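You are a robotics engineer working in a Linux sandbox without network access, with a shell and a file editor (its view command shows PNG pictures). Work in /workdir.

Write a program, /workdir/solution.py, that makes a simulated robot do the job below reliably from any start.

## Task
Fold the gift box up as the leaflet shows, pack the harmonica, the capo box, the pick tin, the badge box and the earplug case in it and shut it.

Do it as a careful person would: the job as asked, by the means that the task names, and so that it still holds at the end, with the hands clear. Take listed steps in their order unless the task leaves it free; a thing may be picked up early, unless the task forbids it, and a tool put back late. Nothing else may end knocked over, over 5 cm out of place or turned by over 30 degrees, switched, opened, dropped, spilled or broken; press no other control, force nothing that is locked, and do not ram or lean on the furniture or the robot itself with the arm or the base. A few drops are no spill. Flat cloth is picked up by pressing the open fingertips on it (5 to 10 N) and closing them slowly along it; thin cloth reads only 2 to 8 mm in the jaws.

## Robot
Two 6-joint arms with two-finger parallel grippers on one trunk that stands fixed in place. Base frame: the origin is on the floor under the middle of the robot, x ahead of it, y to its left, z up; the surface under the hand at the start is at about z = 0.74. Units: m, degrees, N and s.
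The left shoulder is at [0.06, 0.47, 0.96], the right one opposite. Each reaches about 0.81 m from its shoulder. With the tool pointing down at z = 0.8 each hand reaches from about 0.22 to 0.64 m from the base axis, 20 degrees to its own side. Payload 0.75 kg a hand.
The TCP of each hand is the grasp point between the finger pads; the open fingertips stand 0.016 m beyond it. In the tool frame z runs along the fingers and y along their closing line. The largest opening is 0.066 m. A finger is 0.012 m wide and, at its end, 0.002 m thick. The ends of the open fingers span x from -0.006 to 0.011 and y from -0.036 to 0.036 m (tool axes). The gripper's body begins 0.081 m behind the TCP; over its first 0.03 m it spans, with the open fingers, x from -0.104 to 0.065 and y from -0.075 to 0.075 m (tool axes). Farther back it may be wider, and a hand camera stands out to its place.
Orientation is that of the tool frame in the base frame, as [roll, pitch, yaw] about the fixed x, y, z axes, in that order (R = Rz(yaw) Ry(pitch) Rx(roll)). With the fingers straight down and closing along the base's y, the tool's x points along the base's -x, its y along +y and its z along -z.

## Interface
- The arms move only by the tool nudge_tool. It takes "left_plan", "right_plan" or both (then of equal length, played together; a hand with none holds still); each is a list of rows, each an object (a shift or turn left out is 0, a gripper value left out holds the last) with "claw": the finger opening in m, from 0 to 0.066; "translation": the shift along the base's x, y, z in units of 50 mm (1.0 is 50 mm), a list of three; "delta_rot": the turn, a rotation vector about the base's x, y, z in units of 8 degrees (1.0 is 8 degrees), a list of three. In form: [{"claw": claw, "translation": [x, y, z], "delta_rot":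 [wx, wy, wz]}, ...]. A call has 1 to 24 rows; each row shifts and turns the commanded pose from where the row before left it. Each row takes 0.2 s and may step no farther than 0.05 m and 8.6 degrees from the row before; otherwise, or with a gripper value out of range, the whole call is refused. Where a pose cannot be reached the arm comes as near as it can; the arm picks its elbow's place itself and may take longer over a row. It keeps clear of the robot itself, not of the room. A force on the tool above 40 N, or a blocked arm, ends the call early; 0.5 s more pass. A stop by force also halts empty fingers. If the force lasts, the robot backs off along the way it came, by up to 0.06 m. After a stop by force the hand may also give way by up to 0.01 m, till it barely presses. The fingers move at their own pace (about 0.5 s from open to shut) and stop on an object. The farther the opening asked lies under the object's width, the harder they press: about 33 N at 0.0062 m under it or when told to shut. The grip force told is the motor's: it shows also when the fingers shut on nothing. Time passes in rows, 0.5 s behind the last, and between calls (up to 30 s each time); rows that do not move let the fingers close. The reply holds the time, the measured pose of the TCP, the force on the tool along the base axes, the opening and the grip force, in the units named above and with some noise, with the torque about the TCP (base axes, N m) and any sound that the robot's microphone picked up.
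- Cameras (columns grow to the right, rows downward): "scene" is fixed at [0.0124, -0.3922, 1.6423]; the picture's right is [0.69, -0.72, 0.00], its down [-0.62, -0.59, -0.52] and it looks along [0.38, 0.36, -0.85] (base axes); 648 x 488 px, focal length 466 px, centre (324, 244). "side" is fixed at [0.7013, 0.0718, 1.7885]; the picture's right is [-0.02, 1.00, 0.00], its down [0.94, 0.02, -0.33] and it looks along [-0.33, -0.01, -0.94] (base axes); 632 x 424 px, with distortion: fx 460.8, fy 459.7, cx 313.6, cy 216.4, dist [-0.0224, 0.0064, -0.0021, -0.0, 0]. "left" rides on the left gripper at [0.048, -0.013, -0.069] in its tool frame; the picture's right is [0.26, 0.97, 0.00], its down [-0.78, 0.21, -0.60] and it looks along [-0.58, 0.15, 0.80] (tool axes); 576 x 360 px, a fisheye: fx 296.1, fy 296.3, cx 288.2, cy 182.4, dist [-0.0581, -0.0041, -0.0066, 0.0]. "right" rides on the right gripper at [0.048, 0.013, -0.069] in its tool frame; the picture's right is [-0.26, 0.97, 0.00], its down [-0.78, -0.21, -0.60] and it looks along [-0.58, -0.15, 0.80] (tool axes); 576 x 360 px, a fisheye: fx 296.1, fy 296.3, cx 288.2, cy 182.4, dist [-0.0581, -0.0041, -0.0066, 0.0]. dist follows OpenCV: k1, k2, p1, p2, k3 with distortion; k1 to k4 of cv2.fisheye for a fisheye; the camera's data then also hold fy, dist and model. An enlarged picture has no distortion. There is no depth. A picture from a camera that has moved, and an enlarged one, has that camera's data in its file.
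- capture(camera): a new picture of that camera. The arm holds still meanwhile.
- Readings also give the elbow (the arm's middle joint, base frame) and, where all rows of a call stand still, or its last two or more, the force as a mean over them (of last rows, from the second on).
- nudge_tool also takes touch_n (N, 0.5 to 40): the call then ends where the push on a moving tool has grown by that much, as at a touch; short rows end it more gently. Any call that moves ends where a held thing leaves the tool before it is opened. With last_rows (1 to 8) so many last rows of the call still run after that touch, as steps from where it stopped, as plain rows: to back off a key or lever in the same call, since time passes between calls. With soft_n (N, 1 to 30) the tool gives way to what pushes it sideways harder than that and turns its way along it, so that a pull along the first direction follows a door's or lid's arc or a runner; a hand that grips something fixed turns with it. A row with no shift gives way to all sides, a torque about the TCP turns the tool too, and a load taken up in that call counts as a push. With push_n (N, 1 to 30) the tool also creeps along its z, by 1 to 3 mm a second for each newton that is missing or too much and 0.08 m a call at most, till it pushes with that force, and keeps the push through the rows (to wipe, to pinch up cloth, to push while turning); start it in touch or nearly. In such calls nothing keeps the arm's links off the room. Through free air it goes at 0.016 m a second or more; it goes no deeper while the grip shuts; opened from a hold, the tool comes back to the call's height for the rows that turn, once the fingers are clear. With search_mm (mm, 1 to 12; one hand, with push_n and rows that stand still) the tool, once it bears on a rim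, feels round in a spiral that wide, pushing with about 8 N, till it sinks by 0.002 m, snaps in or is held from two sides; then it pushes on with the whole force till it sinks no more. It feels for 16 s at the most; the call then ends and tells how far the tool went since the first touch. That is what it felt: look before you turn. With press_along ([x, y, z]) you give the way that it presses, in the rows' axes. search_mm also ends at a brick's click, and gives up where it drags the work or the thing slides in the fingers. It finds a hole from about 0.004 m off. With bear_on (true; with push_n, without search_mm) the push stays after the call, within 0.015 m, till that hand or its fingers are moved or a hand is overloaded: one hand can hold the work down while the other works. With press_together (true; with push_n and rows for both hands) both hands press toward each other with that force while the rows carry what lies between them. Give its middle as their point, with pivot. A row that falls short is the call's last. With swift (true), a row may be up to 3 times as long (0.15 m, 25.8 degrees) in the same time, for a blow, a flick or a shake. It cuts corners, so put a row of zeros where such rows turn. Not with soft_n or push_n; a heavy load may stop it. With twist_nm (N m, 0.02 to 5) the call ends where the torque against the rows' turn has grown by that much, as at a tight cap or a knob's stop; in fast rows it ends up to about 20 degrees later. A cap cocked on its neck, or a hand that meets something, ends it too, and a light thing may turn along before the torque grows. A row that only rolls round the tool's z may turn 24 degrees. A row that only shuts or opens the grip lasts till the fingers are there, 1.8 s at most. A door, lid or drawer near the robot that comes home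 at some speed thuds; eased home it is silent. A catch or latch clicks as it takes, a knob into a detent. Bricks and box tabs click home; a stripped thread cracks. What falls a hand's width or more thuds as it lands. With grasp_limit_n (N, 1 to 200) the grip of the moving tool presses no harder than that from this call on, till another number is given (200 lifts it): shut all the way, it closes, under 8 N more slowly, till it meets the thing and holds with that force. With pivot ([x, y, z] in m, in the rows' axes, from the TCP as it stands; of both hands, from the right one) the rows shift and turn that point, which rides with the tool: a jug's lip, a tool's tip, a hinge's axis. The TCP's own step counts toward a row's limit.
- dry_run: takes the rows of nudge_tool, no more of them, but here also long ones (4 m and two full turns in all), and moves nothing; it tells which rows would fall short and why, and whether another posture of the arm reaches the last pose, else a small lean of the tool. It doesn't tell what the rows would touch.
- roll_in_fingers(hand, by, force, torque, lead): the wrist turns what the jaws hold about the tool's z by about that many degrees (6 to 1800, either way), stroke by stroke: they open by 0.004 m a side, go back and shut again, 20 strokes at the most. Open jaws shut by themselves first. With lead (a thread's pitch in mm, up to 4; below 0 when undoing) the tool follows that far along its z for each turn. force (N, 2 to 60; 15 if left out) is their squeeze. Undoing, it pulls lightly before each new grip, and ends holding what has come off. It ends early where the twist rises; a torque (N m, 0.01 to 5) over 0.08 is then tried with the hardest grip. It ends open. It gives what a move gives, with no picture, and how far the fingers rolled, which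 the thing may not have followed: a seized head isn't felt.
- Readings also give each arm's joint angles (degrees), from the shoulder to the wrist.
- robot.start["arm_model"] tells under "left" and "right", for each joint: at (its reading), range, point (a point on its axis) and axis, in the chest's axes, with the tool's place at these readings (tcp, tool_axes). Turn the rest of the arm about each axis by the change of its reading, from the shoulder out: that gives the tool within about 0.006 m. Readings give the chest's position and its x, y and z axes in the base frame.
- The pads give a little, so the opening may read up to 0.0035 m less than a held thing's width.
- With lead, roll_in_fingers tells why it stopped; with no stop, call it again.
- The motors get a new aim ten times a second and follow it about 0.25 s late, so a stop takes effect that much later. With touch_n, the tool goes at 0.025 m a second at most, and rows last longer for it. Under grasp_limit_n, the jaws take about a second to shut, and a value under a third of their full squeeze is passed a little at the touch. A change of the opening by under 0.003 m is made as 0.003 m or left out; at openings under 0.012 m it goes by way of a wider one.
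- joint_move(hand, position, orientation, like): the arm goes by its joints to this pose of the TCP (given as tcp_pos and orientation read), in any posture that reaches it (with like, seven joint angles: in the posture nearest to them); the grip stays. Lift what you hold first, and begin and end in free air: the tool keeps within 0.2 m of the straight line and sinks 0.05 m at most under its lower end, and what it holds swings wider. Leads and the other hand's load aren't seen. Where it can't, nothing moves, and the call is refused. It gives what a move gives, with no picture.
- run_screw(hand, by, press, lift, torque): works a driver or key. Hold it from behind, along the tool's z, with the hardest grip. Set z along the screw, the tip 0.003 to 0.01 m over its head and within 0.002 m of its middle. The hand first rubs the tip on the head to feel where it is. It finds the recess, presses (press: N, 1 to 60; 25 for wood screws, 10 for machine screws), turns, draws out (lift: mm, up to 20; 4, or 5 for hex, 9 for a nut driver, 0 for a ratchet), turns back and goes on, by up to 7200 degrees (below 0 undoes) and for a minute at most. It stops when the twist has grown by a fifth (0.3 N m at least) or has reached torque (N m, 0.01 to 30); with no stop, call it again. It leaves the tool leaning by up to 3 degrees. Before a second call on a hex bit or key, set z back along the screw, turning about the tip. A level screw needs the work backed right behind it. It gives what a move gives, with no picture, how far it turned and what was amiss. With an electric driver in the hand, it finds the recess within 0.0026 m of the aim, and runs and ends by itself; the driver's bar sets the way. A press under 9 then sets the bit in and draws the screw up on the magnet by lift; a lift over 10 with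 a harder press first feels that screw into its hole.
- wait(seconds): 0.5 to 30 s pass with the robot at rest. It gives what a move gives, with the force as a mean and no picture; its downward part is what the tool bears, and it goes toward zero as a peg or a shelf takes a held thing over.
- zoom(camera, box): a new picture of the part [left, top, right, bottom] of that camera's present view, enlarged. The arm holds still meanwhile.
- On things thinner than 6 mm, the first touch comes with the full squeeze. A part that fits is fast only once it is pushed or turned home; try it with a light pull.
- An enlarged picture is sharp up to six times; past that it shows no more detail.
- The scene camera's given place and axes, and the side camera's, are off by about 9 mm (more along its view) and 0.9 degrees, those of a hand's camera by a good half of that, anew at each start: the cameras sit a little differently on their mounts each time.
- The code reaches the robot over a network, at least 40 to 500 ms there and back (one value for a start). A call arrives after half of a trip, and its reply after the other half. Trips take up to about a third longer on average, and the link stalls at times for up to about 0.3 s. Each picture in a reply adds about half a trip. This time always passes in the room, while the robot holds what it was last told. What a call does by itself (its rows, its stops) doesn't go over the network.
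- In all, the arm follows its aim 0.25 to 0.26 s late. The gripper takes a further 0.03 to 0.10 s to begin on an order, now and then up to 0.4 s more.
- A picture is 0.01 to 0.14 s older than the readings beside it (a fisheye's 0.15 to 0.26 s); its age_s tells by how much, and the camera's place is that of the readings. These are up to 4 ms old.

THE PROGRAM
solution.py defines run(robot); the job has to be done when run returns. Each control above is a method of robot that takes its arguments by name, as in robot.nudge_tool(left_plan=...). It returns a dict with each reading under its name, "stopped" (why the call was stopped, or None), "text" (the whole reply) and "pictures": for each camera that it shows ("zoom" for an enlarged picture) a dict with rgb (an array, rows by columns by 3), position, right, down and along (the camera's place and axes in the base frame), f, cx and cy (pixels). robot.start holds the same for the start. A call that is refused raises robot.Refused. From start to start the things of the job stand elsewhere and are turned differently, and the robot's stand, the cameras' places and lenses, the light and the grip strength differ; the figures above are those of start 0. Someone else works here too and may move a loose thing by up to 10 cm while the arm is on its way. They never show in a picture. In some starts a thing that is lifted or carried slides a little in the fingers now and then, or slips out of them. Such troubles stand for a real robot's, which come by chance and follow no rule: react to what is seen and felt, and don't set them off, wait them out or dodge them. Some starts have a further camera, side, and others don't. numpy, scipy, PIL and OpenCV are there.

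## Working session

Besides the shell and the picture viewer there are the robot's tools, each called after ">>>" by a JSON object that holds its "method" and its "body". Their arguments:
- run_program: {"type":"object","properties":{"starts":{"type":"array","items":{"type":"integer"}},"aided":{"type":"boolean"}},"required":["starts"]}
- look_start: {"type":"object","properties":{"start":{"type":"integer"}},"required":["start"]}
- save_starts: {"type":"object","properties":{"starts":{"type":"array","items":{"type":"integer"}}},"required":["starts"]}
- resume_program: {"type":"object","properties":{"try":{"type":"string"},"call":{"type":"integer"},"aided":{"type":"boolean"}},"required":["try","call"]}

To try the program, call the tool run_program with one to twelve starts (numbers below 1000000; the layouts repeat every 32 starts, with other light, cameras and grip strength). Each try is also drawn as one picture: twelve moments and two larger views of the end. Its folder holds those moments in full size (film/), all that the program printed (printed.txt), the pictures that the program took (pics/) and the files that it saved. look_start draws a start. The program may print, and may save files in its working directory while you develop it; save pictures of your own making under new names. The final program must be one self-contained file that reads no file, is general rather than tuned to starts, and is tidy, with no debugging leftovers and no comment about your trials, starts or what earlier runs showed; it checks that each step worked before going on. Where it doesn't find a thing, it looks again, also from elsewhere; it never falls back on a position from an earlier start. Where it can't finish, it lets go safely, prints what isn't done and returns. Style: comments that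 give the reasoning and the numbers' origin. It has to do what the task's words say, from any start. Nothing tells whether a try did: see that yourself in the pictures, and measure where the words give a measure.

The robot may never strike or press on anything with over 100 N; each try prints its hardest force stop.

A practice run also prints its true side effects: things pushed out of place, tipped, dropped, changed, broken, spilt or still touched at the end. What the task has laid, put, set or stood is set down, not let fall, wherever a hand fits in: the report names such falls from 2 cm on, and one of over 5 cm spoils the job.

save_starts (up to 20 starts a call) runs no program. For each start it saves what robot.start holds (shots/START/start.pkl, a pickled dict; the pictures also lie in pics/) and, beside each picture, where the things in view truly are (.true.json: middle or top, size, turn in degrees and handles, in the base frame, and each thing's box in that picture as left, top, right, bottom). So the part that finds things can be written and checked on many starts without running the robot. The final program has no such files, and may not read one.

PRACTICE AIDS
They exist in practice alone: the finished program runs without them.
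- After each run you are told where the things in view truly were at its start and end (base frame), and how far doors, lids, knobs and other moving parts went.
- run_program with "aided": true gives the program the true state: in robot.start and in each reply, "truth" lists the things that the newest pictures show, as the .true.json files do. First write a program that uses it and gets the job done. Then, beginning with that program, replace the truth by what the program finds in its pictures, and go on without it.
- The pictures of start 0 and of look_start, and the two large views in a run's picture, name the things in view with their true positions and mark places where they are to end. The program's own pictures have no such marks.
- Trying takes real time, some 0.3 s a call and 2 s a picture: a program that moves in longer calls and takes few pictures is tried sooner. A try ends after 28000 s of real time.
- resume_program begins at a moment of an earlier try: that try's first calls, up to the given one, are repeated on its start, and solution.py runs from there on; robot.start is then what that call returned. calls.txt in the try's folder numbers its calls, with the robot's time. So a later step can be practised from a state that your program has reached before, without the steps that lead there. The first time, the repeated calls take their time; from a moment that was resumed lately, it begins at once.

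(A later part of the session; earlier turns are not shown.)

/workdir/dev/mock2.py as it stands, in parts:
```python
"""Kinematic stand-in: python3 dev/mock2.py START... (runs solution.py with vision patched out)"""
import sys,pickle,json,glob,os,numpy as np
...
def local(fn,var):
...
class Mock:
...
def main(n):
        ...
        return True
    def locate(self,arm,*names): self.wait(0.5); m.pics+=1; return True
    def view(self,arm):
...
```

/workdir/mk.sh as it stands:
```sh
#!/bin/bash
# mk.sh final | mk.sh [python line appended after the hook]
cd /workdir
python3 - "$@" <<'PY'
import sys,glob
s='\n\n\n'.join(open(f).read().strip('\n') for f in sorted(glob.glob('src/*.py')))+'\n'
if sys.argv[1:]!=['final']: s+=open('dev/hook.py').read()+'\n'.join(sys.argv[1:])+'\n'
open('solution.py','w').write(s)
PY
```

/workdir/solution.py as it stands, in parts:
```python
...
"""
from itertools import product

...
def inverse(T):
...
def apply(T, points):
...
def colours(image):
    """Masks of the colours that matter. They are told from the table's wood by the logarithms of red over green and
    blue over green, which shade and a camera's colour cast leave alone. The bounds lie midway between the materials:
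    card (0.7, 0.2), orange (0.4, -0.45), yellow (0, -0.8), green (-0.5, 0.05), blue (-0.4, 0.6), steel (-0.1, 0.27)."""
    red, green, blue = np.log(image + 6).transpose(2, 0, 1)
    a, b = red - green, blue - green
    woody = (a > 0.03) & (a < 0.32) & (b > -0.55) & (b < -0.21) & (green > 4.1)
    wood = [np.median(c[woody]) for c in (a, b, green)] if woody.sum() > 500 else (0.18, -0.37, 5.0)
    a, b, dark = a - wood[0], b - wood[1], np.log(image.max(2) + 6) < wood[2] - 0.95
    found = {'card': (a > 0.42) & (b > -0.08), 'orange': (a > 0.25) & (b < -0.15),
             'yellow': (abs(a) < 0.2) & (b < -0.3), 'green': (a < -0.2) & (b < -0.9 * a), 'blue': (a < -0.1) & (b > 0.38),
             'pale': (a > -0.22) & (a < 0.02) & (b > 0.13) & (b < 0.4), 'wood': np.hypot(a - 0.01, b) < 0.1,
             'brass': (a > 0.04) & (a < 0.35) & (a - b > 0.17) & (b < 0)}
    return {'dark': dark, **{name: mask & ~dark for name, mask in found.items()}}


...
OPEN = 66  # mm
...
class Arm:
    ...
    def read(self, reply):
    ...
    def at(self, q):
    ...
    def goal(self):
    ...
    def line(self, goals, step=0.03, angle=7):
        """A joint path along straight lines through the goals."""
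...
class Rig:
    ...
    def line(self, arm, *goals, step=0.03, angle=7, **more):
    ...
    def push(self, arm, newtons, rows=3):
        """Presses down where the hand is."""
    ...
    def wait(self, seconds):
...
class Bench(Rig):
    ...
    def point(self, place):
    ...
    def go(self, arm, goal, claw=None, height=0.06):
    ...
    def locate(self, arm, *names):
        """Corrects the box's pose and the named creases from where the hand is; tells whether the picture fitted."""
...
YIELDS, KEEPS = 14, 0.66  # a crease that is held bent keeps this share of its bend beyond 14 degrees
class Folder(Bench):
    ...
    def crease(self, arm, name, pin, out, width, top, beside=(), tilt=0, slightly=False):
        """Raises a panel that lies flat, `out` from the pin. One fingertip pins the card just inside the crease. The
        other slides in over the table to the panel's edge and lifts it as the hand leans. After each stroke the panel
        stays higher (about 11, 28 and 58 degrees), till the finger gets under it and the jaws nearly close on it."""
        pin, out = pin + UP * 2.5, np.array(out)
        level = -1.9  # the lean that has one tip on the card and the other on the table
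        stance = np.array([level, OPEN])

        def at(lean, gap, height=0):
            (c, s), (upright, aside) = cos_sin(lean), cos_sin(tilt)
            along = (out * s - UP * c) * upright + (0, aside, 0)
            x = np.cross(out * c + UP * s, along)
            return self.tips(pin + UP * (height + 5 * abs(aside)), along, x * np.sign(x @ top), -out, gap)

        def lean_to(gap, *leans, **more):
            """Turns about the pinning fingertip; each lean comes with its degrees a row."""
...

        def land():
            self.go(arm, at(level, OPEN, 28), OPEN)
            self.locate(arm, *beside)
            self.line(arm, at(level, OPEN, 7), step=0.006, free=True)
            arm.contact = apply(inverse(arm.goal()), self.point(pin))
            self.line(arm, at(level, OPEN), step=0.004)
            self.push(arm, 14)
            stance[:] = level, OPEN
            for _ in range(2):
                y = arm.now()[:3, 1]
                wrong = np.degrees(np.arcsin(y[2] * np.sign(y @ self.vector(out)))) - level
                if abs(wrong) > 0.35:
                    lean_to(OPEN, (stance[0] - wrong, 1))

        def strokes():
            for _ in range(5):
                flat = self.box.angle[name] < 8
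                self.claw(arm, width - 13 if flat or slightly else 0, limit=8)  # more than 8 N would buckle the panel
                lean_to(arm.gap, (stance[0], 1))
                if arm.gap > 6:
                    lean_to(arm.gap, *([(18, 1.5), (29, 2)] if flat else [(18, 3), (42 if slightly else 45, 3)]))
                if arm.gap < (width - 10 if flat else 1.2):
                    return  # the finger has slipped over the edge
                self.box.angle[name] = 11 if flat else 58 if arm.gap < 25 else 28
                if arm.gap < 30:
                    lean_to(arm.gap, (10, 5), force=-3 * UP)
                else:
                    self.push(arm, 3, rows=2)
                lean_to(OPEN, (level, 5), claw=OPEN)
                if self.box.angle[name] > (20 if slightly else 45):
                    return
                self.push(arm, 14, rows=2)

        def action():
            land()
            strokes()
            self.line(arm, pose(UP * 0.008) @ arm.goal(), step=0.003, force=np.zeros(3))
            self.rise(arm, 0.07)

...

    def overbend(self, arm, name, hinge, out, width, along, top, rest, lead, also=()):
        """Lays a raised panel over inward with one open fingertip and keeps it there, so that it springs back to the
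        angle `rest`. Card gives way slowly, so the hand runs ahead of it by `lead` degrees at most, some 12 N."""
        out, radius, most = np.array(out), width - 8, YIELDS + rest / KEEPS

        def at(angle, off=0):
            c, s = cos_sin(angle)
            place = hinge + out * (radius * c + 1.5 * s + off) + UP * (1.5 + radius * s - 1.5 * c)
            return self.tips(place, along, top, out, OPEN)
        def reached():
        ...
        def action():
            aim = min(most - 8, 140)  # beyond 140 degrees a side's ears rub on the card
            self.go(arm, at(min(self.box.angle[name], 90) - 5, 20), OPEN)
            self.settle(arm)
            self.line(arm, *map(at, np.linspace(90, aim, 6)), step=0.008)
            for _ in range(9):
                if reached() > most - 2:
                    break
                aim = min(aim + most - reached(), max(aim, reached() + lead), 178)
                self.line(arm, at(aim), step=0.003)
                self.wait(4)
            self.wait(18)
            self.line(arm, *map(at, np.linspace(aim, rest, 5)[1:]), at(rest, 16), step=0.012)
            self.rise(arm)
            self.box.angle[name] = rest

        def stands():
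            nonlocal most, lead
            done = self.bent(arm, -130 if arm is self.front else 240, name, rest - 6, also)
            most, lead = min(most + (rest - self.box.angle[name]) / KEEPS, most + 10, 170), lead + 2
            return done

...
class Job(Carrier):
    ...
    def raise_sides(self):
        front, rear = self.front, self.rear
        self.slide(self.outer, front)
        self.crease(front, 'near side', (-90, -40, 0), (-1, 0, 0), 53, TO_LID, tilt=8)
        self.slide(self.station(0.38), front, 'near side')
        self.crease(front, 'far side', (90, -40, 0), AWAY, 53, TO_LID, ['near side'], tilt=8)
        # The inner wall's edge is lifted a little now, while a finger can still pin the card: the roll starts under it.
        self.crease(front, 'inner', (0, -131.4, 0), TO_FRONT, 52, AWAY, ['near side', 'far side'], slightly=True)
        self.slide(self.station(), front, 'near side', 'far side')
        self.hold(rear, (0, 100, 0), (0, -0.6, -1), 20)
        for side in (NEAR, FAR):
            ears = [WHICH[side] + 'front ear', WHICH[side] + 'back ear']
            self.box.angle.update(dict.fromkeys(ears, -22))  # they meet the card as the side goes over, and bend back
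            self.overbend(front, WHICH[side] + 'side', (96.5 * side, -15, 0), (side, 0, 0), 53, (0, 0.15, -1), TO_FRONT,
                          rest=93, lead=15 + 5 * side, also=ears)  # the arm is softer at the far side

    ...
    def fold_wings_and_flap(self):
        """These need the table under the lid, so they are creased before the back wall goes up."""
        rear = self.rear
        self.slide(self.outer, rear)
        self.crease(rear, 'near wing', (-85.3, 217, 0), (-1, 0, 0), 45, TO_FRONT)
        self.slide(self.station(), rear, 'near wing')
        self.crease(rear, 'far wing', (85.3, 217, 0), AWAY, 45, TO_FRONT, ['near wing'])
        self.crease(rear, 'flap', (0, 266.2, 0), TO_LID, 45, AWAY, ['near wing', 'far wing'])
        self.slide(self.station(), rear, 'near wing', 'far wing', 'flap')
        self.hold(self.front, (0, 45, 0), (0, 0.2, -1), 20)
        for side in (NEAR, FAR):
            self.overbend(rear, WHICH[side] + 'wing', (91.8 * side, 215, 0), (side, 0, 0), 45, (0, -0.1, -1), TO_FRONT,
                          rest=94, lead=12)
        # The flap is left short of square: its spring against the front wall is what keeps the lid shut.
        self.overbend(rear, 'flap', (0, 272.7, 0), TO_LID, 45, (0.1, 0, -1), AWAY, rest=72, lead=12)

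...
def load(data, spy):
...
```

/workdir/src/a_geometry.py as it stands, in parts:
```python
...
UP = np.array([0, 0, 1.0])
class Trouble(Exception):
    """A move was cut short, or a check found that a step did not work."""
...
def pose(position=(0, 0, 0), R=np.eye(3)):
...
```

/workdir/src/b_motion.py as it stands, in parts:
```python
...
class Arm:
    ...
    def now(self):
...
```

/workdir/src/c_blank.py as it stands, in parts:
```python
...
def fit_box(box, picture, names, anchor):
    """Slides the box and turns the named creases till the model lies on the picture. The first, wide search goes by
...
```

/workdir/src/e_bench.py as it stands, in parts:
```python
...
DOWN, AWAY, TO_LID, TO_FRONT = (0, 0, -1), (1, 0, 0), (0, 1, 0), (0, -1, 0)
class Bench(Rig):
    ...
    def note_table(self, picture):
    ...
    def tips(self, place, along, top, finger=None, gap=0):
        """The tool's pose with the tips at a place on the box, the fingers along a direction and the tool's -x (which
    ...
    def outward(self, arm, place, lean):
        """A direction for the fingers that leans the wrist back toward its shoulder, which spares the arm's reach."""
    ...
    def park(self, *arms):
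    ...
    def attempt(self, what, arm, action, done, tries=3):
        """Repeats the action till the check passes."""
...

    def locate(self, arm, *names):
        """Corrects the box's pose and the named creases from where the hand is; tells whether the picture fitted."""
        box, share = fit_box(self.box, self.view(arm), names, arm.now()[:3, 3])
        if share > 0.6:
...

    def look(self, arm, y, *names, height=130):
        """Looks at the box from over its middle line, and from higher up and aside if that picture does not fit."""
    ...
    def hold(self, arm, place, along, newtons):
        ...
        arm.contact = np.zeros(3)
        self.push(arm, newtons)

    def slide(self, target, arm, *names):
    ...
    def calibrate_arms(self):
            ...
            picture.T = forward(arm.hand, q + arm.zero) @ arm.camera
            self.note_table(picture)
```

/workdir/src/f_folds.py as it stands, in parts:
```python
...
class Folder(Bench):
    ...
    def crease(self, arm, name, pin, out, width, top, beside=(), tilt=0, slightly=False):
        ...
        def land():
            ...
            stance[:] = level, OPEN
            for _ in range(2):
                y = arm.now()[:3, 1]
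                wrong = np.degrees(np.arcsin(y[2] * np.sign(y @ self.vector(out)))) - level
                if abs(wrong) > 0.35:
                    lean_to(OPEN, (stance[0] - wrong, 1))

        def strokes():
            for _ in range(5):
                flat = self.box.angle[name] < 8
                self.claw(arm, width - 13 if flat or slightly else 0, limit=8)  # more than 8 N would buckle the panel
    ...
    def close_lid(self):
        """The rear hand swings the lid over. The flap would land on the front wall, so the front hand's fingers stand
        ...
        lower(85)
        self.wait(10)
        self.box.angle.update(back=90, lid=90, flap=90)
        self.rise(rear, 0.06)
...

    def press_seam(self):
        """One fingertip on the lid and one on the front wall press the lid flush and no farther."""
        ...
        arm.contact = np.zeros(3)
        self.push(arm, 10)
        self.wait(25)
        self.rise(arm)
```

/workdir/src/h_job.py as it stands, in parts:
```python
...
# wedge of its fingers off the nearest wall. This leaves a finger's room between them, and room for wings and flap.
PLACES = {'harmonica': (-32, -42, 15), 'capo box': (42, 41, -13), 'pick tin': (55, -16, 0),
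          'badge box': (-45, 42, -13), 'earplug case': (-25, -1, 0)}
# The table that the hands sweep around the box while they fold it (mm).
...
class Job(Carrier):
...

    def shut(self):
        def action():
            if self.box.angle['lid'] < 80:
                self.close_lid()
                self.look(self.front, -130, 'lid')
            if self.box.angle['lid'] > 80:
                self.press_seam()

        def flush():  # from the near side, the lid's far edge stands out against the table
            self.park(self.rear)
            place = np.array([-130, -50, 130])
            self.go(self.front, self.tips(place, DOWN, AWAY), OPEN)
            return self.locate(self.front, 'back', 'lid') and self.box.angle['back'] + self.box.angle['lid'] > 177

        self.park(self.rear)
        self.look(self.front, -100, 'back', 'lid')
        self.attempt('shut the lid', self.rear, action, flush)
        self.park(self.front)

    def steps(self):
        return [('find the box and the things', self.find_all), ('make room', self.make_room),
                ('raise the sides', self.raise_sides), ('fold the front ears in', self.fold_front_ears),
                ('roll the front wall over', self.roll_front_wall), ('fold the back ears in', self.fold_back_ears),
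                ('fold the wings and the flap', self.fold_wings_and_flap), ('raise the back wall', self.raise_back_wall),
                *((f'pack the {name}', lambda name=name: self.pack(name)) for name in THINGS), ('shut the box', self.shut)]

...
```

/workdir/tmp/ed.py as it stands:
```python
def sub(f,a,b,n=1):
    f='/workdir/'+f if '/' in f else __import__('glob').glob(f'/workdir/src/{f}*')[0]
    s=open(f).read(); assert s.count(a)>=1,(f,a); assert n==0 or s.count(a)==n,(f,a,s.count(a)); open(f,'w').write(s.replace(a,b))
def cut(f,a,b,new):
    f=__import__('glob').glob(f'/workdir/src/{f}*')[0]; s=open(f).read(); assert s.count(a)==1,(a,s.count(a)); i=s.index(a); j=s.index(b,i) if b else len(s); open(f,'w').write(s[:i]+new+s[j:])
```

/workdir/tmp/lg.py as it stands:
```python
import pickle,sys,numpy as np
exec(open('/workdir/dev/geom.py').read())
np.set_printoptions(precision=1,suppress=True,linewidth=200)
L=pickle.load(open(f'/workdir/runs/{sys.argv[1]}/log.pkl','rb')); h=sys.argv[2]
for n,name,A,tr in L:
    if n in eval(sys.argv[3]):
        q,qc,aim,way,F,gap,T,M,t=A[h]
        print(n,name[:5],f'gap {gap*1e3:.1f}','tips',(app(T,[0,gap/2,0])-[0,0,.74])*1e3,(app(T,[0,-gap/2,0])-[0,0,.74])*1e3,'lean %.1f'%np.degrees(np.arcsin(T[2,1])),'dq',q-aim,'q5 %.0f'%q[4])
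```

View /workdir/tmp/a.png

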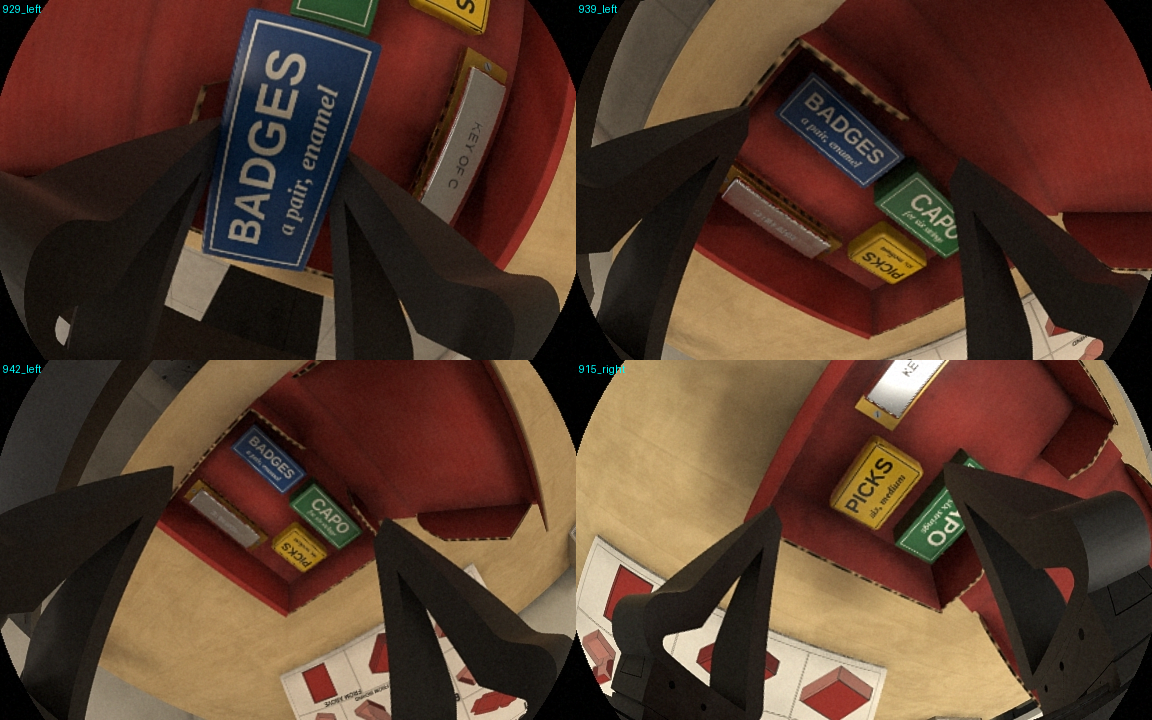

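```bash
cd /workdir; python3 - <<'PY'
exec(open('/workdir/tmp/ed.py').read())
sub('a',"""    a, b, dark = a - wood[0], b - wood[1], np.log(image.max(2) + 6) < wood[2] - 0.95
""","""    a, b = a - wood[0], b - wood[1]
    dark = (np.log(image.max(2) + 6) < wood[2] - 0.95) & (a > -0.45) & (a < 0.7)  # strong colours show even in shade
""")
sub('f',"""        level = -1.9  # the lean that has one tip on the card and the other on the table
        stance = np.array([level, OPEN])
""","""        spread, stance, level = min(width + 13, OPEN), np.zeros(2), 0
        # How much lower the outer tip stands than the pin (mm). The card is 3 mm thick, and the tip must neither stick
        # on the table nor ride over the edge. The hand's lean is known only to a degree, so the tries vary it.
        drops = cycle((2.0, 2.7, 3.4, 1.4, 2.4))
""")
sub('f',"""        def land():
            self.go(arm, at(level, OPEN, 28), OPEN)
            self.locate(arm, *beside)
            self.line(arm, at(level, OPEN, 7), step=0.006, free=True)
            arm.contact = apply(inverse(arm.goal()), self.point(pin))
            self.line(arm, at(level, OPEN), step=0.004)
            self.push(arm, 14)
            stance[:] = level, OPEN
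""","""        def land():
            nonlocal level
            if self.box.angle[name] < 8:
                level = -np.degrees(next(drops) / (width + 6.5))
            self.go(arm, at(level, spread, 28), spread)
            self.locate(arm, *beside)
            self.line(arm, at(level, spread, 7), step=0.006, free=True)
            arm.contact = apply(inverse(arm.goal()), self.point(pin))
            self.line(arm, at(level, spread), step=0.004)
            self.push(arm, 14)
            stance[:] = level, spread
""")
sub('f',"lean_to(OPEN, (stance[0] - wrong, 1))","lean_to(spread, (stance[0] - wrong, 1))")
sub('f',"lean_to(OPEN, (level, 5), claw=OPEN)","lean_to(spread, (level, 5), claw=spread)")
sub('a',"from itertools import product","from itertools import cycle, product")
sub('f',"rest, lead, also=()):","rest, lead=22, also=()):")
sub('f',"""        def action():
            aim = min(most - 8, 140)""","""        def action():
            nonlocal most
            aim = min(most - 8, 140)""")
sub('f',"""            self.wait(18)
""","""            self.wait(18)
            most = reached()
""")
sub('f',"min(most + (rest - self.box.angle[name]) / KEEPS, most + 10, 170), lead + 2","min(most + (rest - self.box.angle[name]) / KEEPS, 168), lead + 2")
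sub('h',"""TO_FRONT,
                          rest=94, lead=12)""","""TO_FRONT, 94)""")
sub('h',"rest=72, lead=12)","72)")
sub('h',"rest=93, lead=15 + 5 * side, also=ears)","93, lead=16 + 6 * side, also=ears)")
PY
./mk.sh "RESUME=('064_start23',11)" "Arm.sure=True"; python3 - <<'PY'
import json,numpy as np
from PIL import Image
G={}; exec(open('/workdir/solution.py').read(),G)
for n,name in ((939,'badge box'),(942,'badge box'),(939,'capo box'),(939,'harmonica'),(939,'pick tin')):
    d=json.load(open(f'/workdir/runs/064_start23/pics/{n}_left.json')); d['rgb']=np.array(Image.open(f'/workdir/runs/064_start23/pics/{n}_left.png').convert('RGB'))
    p=G['Picture'](d); t,q=G['find_thing'](p,name,np.linalg.norm(G['CELLS']-[0.38,0],axis=2)<0.15); print(name,round(q,2),t.xy.round(3),t.yaw)
PY
```

```text
badge box 0.59 [0.3 0. ] 2.0
badge box 0.67 [0.3 0. ] 2.0
capo box 0.61 [0.4 0. ] -4.0
harmonica 0.4 [ 0.5 -0. ] 6.0
pick tin 0.87 [ 0.4 -0. ] 2.0
```

>>> {"method": "resume_program", "body": {"try": "064_start23", "call": 845, "aided": true}}

```text
start 23: the program ran to its end; ended at 2082 s after 161 calls; force stops 0; side effects: none; picture: runs/065_start23/film.png
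truly, at the start (base frame, m): gift box middle [0.388, -0.06, 0.741], turned -4.0 degrees; harmonica middle [0.428, -0.369, 0.75], turned -20.0 degrees; gift box inside top [0.388, -0.059, 0.743], turned -4.0 degrees; capo box middle [0.598, -0.346, 0.75], turned 98.0 degrees; pick tin middle [0.325, -0.477, 0.749], turned 149.0 degrees; badge box middle [0.291, 0.298, 0.749], turned 172.0 degrees; earplug case middle [0.473, 0.441, 0.75], turned -24.0 degrees; gift box inner wall middle [0.375, -0.222, 0.741], turned to -0.0 degrees (shut 90.0, open 0.0); gift box wall top middle [0.378, -0.193, 0.741], turned to -0.0 degrees (shut 90.0, open 0.0); gift box front wall middle [0.38, -0.163, 0.741], turned to -0.0 degrees (shut 90.0, open 0.0); gift box right front ear middle [0.503, -0.172, 0.741], turned to -0.0 degrees (shut 90.0, open 0.0); gift box left front ear middle [0.257, -0.153, 0.741], turned to -0.0 degrees (shut 90.0, open 0.0); gift box left back ear middle [0.273, 0.051, 0.741], turned to 0.0 degrees (shut 90.0, open 0.0); gift box left lid wing middle [0.291, 0.152, 0.741], turned to 0.0 degrees (shut 90.0, open 0.0); gift box left side middle [0.265, -0.051, 0.741], turned to 0.0 degrees (shut 90.0, open 0.0); gift box back wall middle [0.395, 0.043, 0.741], turned to -0.0 degrees (shut 90.0, open 0.0)
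truly, at the end (base frame, m): gift box middle [0.379, 0.011, 0.741], turned 3.0 degrees; harmonica middle [0.348, -0.031, 0.753], turned -178.0 degrees; gift box inside top [0.379, 0.013, 0.743], turned 3.0 degrees; capo box middle [0.413, 0.055, 0.753], turned 3.0 degrees; pick tin middle [0.428, -0.004, 0.752], turned -177.0 degrees; badge box middle [0.331, 0.049, 0.752], turned 2.0 degrees; earplug case middle [0.356, 0.011, 0.753], turned -107.0 degrees; gift box left back ear middle [0.309, 0.081, 0.768], turned to 89.5 degrees (shut 90.0, open 0.0); gift box back wall middle [0.376, 0.089, 0.768], turned to 87.7 degrees (shut 90.0, open 0.0); gift box left front ear middle [0.315, -0.065, 0.768], turned to 89.6 degrees (shut 90.0, open 0.0); gift box wall top middle [0.383, -0.062, 0.794], turned to 91.1 degrees (shut 90.0, open 0.0); gift box front wall middle [0.383, -0.066, 0.768], turned to 89.5 degrees (shut 90.0, open 0.0); gift box inner wall middle [0.383, -0.059, 0.768], turned to 88.2 degrees (shut 90.0, open 0.0); gift box lid flap middle [0.382, -0.054, 0.769], turned to 86.2 degrees (shut 90.0, open 0.0); gift box right back ear middle [0.443, 0.087, 0.768], turned to 89.5 degrees (shut 90.0, open 0.0); gift box right front ear middle [0.45, -0.059, 0.768], turned to 89.6 degrees (shut 90.0, open 0.0)
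truly, parts that move: gift box inner wall turns from 90 (shut) to 0 (open) degrees: -0 at the start, -0 to 109.8 on the way, 88.2 at the end; gift box wall top turns from 90 (shut) to 0 (open) degrees: -0 at the start, -0 to 96.8 on the way, 91.1 at the end; gift box front wall turns from 90 (shut) to 0 (open) degrees: -0 at the start, -0 to 90.8 on the way, 89.5 at the end; gift box right front ear turns from 90 (shut) to 0 (open) degrees: -0 at the start, -0 to 97.3 on the way, 89.6 at the end; gift box left front ear turns from 90 (shut) to 0 (open) degrees: -0 at the start, -0 to 96.5 on the way, 89.6 at the end; gift box left back ear turns from 90 (shut) to 0 (open) degrees: 0 at the start, -32.2 to 138.3 on the way, 89.5 at the end; gift box left lid wing turns from 90 (shut) to 0 (open) degrees: 0 at the start, 0 to 157 on the way, 89.6 at the end; gift box left side turns from 90 (shut) to 0 (open) degrees: 0 at the start, 0 to 90 on the way, 89.7 at the end
[11@845] 860 fit 0.00 moved [0. 0.] off [ 0.2 -3.4] 0.6 
[12@868] [13@888] shut the lid: the lid does not go down
shut the lid: not done yet
shut the lid: the lid does not go down
shut the lid: not done yet
DONE 1006
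```

```bash
cd /workdir; python3 lg.py 65 845 890 f | cut -c1-150; python3 lg.py 65 889 1006 | grep -v "wait\|go/claw" | cut -c1-190
```

```text
/workdir/runs/065_start23 846 1006
849 seek/view_of  | badge box 0.89 [354.3 361 ] off [ 4.3 -2 ] 0
860 bring/carry fit 0.00 moved [0 0.] off [ 0.2 -3.4] 0.6 
868 seek/view_of  | badge box 0.60 [335.8 25.5] off [ 4.8 -3.5] -1
871 seek/view_of  | earplug case 0.94 [476.5 439.3] off [ 3.5 -1.7] 35
879 bring/carry fit 0.91 moved [2.4 0.8] off [ 2.6 -2.6] 0.4 
888 seek/view_of  | earplug case 0.76 [359 -10.2] off [ 3 -2.2] -63
/workdir/runs/065_start23 846 1006
889 shut/go r[-0 -99 131] e[-0 1 1] g66 inner:88 top:91 front:90 far front ear:90 near front ear:90 near back ear:86 near side:89 far back ear:90 far side:90 <gift 379 -9 741 1 0> 
891 shut  fit 0.71 moved [ 0.1 -1.5] off [ 2.7 -4.1] 1.5 back:47(42) lid:-4(-0)
893 hold/go r[-2 -72 65] e[-2 1 -1] g0  
894 close_lid/hold r[-2 -73 57] e[-2 -1 1] g0  
895 hold/push r[-1 -73 57] e[-1 0 1] g0  
897 get_behind_lid/go l[-1 276 102] e[-1 -2 1] g0 flap:74 
898 close_lid/get_behind_lid l[-2 230 99] e[-2 2 -1] g0 near wing:90 far wing:103 
899 shut/close_lid l[3 79 140] e[3 1 0] g0 lid:5 
900 shut/close_lid l[4 8 107] e[4 1 3] g0 lid:55 
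901 shut/close_lid l[4 -26 133] e[3 1 3] g0  
902 close_lid/lower l[3 -33 131] e[3 -1 4] g0  
903 close_lid/lower l[3 -33 128] e[3 -1 5] g0 lid:58 
904 close_lid/rise r[-1 -72 58] e[-1 1 -0] g0  
905 shut/close_lid r[0 -118 71] e[0 2 1] g0  
906 close_lid/lower l[4 -34 108] e[4 -1 5] g0 lid:66 
907 shut/close_lid r[0 -117 84] e[0 0 2] g0  
908 shut/close_lid r[1 -87 72] e[1 0 -0] g0  
909 shut/close_lid r[0 -73 63] e[1 -1 -0] g0 flap:90 
910 shut/close_lid r[1 -65 60] e[1 -2 -1] g0 flap:101 
911 close_lid/lower l[4 -33 97] e[4 -1 4] g0 lid:74 
912 shut/close_lid r[1 -64 60] e[1 0 -1] g0  
913 close_lid/lower l[4 -33 87] e[4 -1 5] g0 flap:96 lid:80 
914 shut/close_lid r[1 -66 60] e[1 -0 -1] g0 flap:93 
915 close_lid/lower l[4 -33 81] e[4 -1 5] g0 lid:83 
916 shut/close_lid r[0 -68 61] e[0 0 -0] g0  
917 shut/close_lid r[0 -131 84] e[0 1 -1] g0  
918 close_lid/lower l[4 -34 79] e[4 -2 14] g0  <capo 420 31 754 2 3> 
919 close_lid/lower l[5 -38 78] e[5 -6 24] g0 flap:97 lid:81 <capo 420 30 754 2 6> 
920 back_off/push l[5 -38 78] e[5 -6 23] g0  <capo 419 30 754 2 3> 
921 shut/back_off l[2 -11 77] e[2 -2 3] g0 back:87 flap:93 lid:84 far wing:106 <gift 377 2 741 2 0> <harm 346 -39 753 -178 0> <capo 415 45 753 4 0> <pick 433 -10 752 -178 0> <badg 329 39 752
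922 back_off/rise l[2 -8 123] e[2 1 -1] g0  
923 flush/park l[-94 417 240] e[-1 -1 -1] g0  
925 flush/go r[-131 -50 131] e[-1 0 1] g66 near back ear:89 
927 shut/flush  fit 0.98 moved [-2.2 12. ] off [ 2.5 -3.1] 0.4 back:88(87) lid:43(84)
929 hold/go r[0 -73 68] e[0 -0 2] g0  
930 close_lid/hold r[2 -74 57] e[2 -1 1] g0  
931 hold/push r[4 -73 57] e[4 -0 1] g0  
932 get_behind_lid/go l[1 70 170] e[1 1 2] g0  
933 close_lid/get_behind_lid l[1 21 169] e[1 1 0] g0 far wing:104 
934 shut/close_lid l[0 15 114] e[0 -0 1] g0  
935 shut/close_lid l[1 5 105] e[1 -1 2] g0  
936 shut/close_lid l[2 -27 133] e[2 -0 2] g0  
937 close_lid/lower l[2 -33 129] e[2 -1 2] g0  
938 close_lid/lower l[2 -33 127] e[2 -1 2] g0  
939 close_lid/rise r[2 -75 57] e[2 -1 -1] g0  
940 shut/close_lid r[-2 -119 69] e[-2 1 -1] g0  
941 close_lid/lower l[2 -32 107] e[2 -0 2] g0  
942 shut/close_lid r[1 -116 83] e[1 1 1] g0  
943 shut/close_lid r[-0 -87 71] e[-0 -0 -1] g0  
944 shut/close_lid r[1 -72 63] e[1 -0 0] g0  
945 shut/close_lid r[2 -64 61] e[2 -1 -0] g0  <gift 378 5 741 3 0> <capo 416 48 753 4 0> <pick 433 -7 752 -177 0> <badg 330 42 752 2 0> 
946 close_lid/lower l[1 -31 95] e[1 1 0] g0  <earp 355 5 753 -107 0> 
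947 shut/close_lid r[2 -63 61] e[2 1 -0] g0  
948 close_lid/lower l[1 -31 86] e[1 1 2] g0  
949 shut/close_lid r[3 -65 60] e[3 1 -1] g0  
950 close_lid/lower l[1 -31 80] e[1 1 2] g0  
951 shut/close_lid r[3 -67 61] e[2 1 -0] g0  
952 shut/close_lid r[0 -132 86] e[0 -0 1] g0  
953 close_lid/lower l[2 -32 76] e[2 -0 10] g0  
954 close_lid/lower l[4 -36 76] e[4 -4 17] g0  <gift 381 2 741 3 0> <harm 349 -40 753 -178 0> <capo 418 45 753 4 0> <pick 435 -11 752 -177 1> <badg 332 39 752 3 0> <earp 358 2 753 -107 0> 
955 back_off/push l[4 -37 76] e[4 -4 17] g0  
956 shut/back_off l[1 -9 79] e[1 -0 2] g0  <gift 379 9 741 3 0> <harm 347 -33 753 -178 0> <capo 415 52 753 3 0> <pick 432 -4 752 -177 0> <badg 330 47 752 2 0> <earp 356 9 753 -107 0> 
957 back_off/rise l[2 -9 128] e[2 0 0] g0  
958 flush/park l[-97 402 241] e[-4 -3 0] g0  
960 flush/go r[-130 -50 130] e[-0 -0 0] g66  
962 shut/flush  fit 0.99 moved [1.8 6.9] off [ 2.3 -3.2] -0.5 back:87(87) lid:43(85)
964 hold/go r[-1 -75 65] e[-1 -2 -1] g0  
965 close_lid/hold r[1 -74 57] e[1 -1 1] g0  
966 hold/push r[3 -74 57] e[3 -1 1] g0  
967 get_behind_lid/go l[3 73 171] e[3 1 2] g0  
968 close_lid/get_behind_lid l[1 24 170] e[1 1 0] g0  
969 shut/close_lid l[-1 13 113] e[-1 -1 0] g0  
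970 shut/close_lid l[1 6 105] e[1 -1 2] g0  
971 shut/close_lid l[2 -27 132] e[2 -0 1] g0  
972 close_lid/lower l[2 -32 128] e[2 -0 1] g0  
973 close_lid/rise r[2 -74 58] e[2 -1 -0] g0  
974 shut/close_lid r[2 -117 72] e[1 3 2] g0  
975 close_lid/lower l[2 -32 108] e[2 0 1] g0  
976 shut/close_lid r[1 -116 83] e[1 1 1] g0  
977 shut/close_lid r[-0 -87 72] e[-0 -0 -0] g0  
978 shut/close_lid r[1 -71 63] e[1 1 -0] g0  
979 shut/close_lid r[2 -63 61] e[2 0 -0] g0  <gift 379 12 741 3 0> <harm 347 -29 753 -178 0> <capo 415 56 753 3 0> <pick 432 -1 752 -177 0> <badg 330 50 752 2 0> <earp 356 12 753 -107 0> 
980 close_lid/lower l[2 -31 98] e[2 1 1] g0  
981 shut/close_lid r[1 -64 60] e[1 0 -1] g0  
982 close_lid/lower l[2 -31 88] e[2 1 1] g0  
983 shut/close_lid r[1 -67 60] e[1 -1 -1] g0  
984 close_lid/lower l[2 -31 81] e[2 1 1] g0  
985 shut/close_lid r[1 -68 60] e[1 -0 -1] g0  
986 shut/close_lid r[1 -132 85] e[1 0 0] g0  
987 close_lid/lower l[2 -32 76] e[2 -0 7] g0  
988 close_lid/lower l[3 -34 75] e[3 -2 14] g0  
990 close_lid/rise l[1 -32 122] e[1 -0 0] g0  
991 close_lid/park l[-96 398 241] e[-2 -1 0] g0  
993 shut/go r[-0 -130 131] e[-0 0 1] g66  
995 shut  fit 0.88 moved [-1.  -4.7] off [ 0.2 -9.8] -0.1 lid:86(91)
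997 press_seam/go r[1 -61 72] e[1 0 0] g24  
998 shut/press_seam r[-0 -60 56] e[-0 1 0] g24  
999 press_seam/push r[-1 -62 51] e[-1 -1 -5] g24 flap:86 lid:94 
1001 press_seam/rise r[-0 -62 85] e[0 -1 -1] g24  
1003 flush/go r[-130 -51 129] e[-0 -1 -1] g66  
1005 shut/flush  fit 1.00 moved [2.  6.3] off [ 3.3 -3.5] -0.5 back:87(87) lid:92(94)
1006 shut/park r[-131 -403 241] e[-1 -1 0] g66  
```

View /workdir/runs/065_start23/film.png

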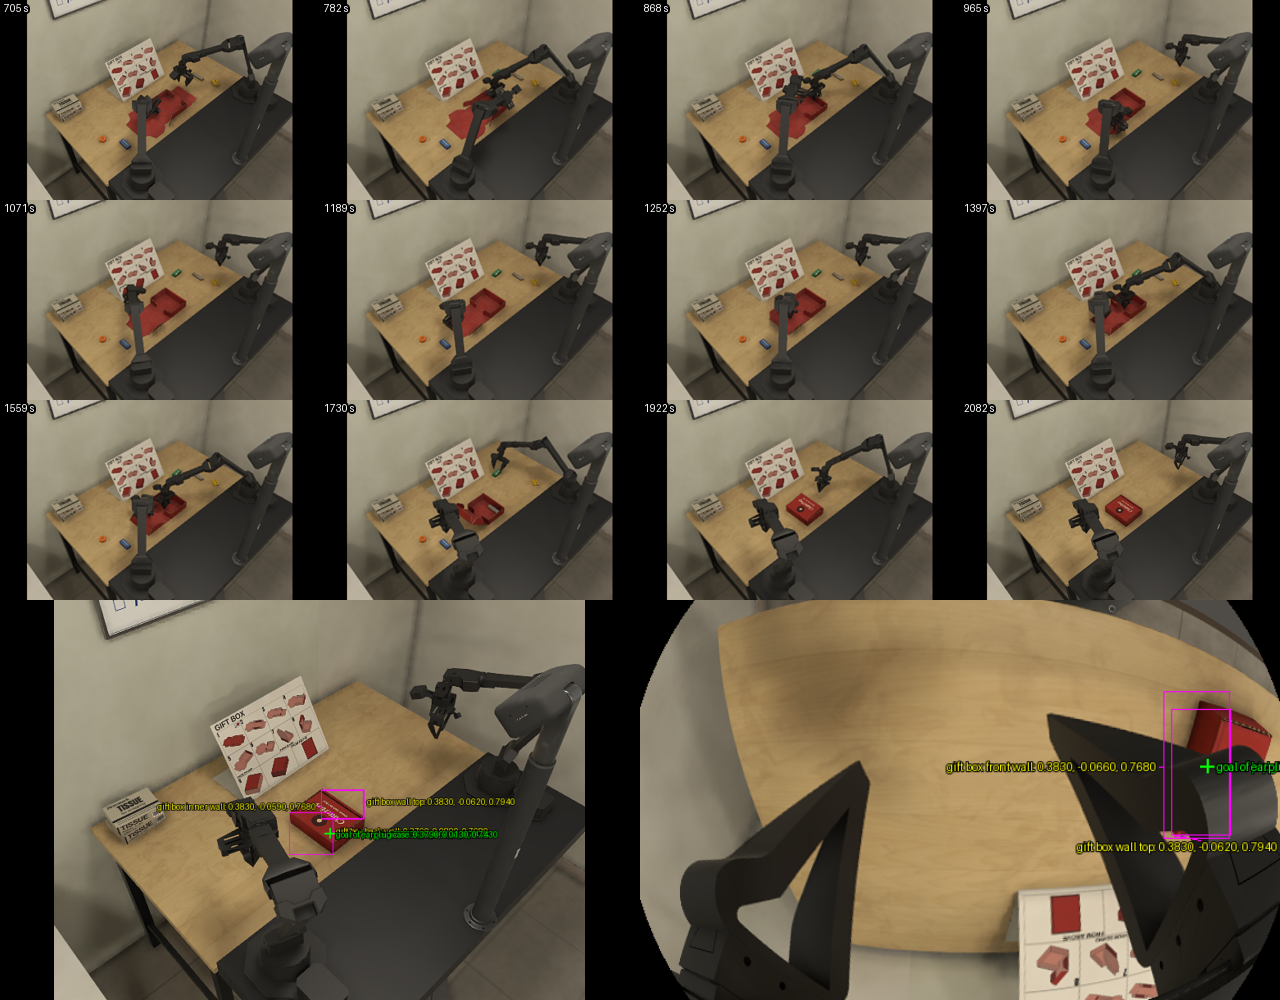

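```bash
cd /workdir; P=runs/065_start23/pics; ls $P/*.png | tail -6; python3 mont.py tmp/a.png 2 1 $(ls $P/*_right.png | sort -V | tail -5 | sed -n '1p;2p;4p;5p')
```

```text
runs/065_start23/pics/931_left.png
runs/065_start23/pics/940_left.png
runs/065_start23/pics/943_left.png
runs/065_start23/pics/951_left.png
runs/065_start23/pics/960_right.png
runs/065_start23/pics/963_right.png
```

View /workdir/tmp/a.png

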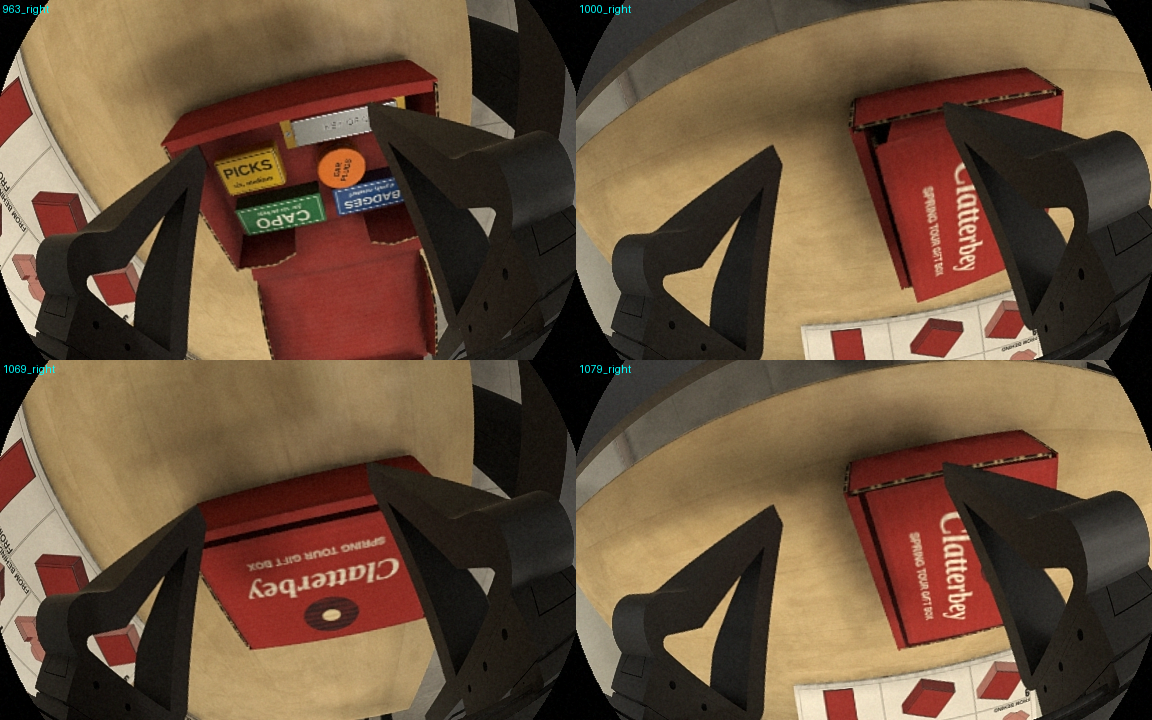

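```bash
cd /workdir; python3 - <<'PY'
exec(open('/workdir/tmp/ed.py').read())
sub('h',"""{'harmonica': (-32, -42, 15), 'capo box': (42, 41, -13), 'pick tin': (55, -16, 0),
          'badge box': (-45, 42, -13), 'earplug case': (-25, -1, 0)}""","""{'harmonica': (-31, -42, 15), 'capo box': (40, 41, -13), 'pick tin': (52, -13, 0),
          'badge box': (-43, 42, -13), 'earplug case': (-27, -1, 0)}""")
sub('h',"TO_FRONT, 94)","TO_FRONT, 92)")
sub('f',"""            for _ in range(2):
                self.line(rear, pose(UP * bias) @ goal, step=0.006)
                high = rear.now()[2, 3] - goal[2, 3]
                if high < 0.002:
                    return
                if bias - high < -0.015:
                    raise Trouble('the lid does not go down')
                bias -= high
""","""            for _ in range(2):
                self.line(rear, pose(UP * bias) @ goal, step=0.006)
                high = rear.now()[2, 3] - goal[2, 3]
                if high < 0.002 or bias - high < -0.015:
                    break
                bias -= high
""")
sub('f',"def press_seam(self):","def press_seam(self, newtons):")
sub('f',"""        self.push(arm, 10)
        self.wait(25)""","""        self.push(arm, newtons)
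        self.wait(25)""")
sub('f',"self.box.angle.update(back=90, lid=90, flap=90)","self.box.angle.update(back=87, lid=88, flap=90)")
cut('h',"    def shut(self):","    def steps(self)","""    def shut(self):
        forces = iter((12, 20, 26, 26))  # more force pushes a wing past a thing that is in its way

        def opening():  # from the near side, the lid's edges stand out against the table
            self.park(self.rear)
            place = np.array([-130, 5, 140])
            self.go(self.front, self.tips(place, self.outward(self.front, place, 8), AWAY), OPEN)
            if not self.locate(self.front, 'back', 'lid'):
                self.look(self.front, -130, 'back', 'lid')
            return 180 - self.box.angle['back'] - self.box.angle['lid']

        def action():
            if self.box.angle['back'] + self.box.angle['lid'] < 166:  # the flap is not in yet
                self.close_lid()
                if opening() > 14:
                    return
            self.press_seam(next(forces))

        self.park(self.rear)
        self.look(self.front, -100, 'back', 'lid')
        self.attempt('shut the lid', self.rear, action, lambda: opening() < 3, tries=4)
        self.park(self.front)

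""")
sub('e','''    def locate(self, arm, *names):
        """Corrects the box's pose and the named creases from where the hand is; tells whether the picture fitted."""
        box, share = fit_box(self.box, self.view(arm), names, arm.now()[:3, 3])''','''    def locate(self, arm, *names, picture=None):
        """Corrects the box's pose and the named creases from where the hand is; tells whether the picture fitted."""
        box, share = fit_box(self.box, picture or self.view(arm), names, arm.now()[:3, 3])''')
sub('g',"""        self.note_table(picture)
        return picture""","""        self.note_table(picture)
        if abs(self.local(target)).max() < 100:
            self.locate(arm, picture=picture)
        return picture""")
sub('dev/mock2.py',"def locate(self,arm,*names):","def locate(self,arm,*names,**k):")
PY
./mk.sh; FAST=1 python3 dev/mock2.py 0 20 | cut -c1-200
```

```text
0 harm:10 pick:12 n.py", line 479, in claw
    self.call('nudge_tool', **{arm.hand + '_plan': [row]}, grasp_limit_n=limit)
    ~~~~~~~~~^^^^^^^^^^^^^^^^^^^^^^^^^^^^^^^^^^^^^^^^^^^^^^^^^^^^^^^^^^^^^^^^^^
  File "solution.py", line 1922, in call
    return call0(self, name, **kw)
  File "solution.py", line 405, in call
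    reply = getattr(self.robot, name)(**arguments)
  File "solution.py", line 1873, in call
    r = getattr(s.robot, name)(**kw)
  File "/workdir/dev/mock2.py", line 47, in nudge_tool
    if 'claw' in row: s.gap[h]=s.grip(row['claw'],names)
                               ~~~~~~^^^^^^^^^^^^^^^^^^^
  File "/workdir/dev/mock2.py", line 30, in grip
    return 0.003 if local('claw','limit')==16 else (58,50,45,3)[local('strokes','stroke')]/1e3
                                                   ~~~~~~~~~~~~^^^^^^^^^^^^^^^^^^^^^^^^^^^
TypeError: tuple indices must be integers or slices, not NoneType

   calls 61 pics 9 time 88
20 badg:14 earp:5 n.py", line 479, in claw
    self.call('nudge_tool', **{arm.hand + '_plan': [row]}, grasp_limit_n=limit)
    ~~~~~~~~~^^^^^^^^^^^^^^^^^^^^^^^^^^^^^^^^^^^^^^^^^^^^^^^^^^^^^^^^^^^^^^^^^^
  File "solution.py", line 1922, in call
    return call0(self, name, **kw)
  File "solution.py", line 405, in call
    reply = getattr(self.robot, name)(**arguments)
  File "solution.py", line 1873, in call
    r = getattr(s.robot, name)(**kw)
  File "/workdir/dev/mock2.py", line 47, in nudge_tool
    if 'claw' in row: s.gap[h]=s.grip(row['claw'],names)
                               ~~~~~~^^^^^^^^^^^^^^^^^^^
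  File "/workdir/dev/mock2.py", line 30, in grip
    return 0.003 if local('claw','limit')==16 else (58,50,45,3)[local('strokes','stroke')]/1e3
                                                   ~~~~~~~~~~~~^^^^^^^^^^^^^^^^^^^^^^^^^^^
TypeError: tuple indices must be integers or slices, not NoneType

   calls 59 pics 9 time 81
     find_all/calib/park {'left r': -594}
```

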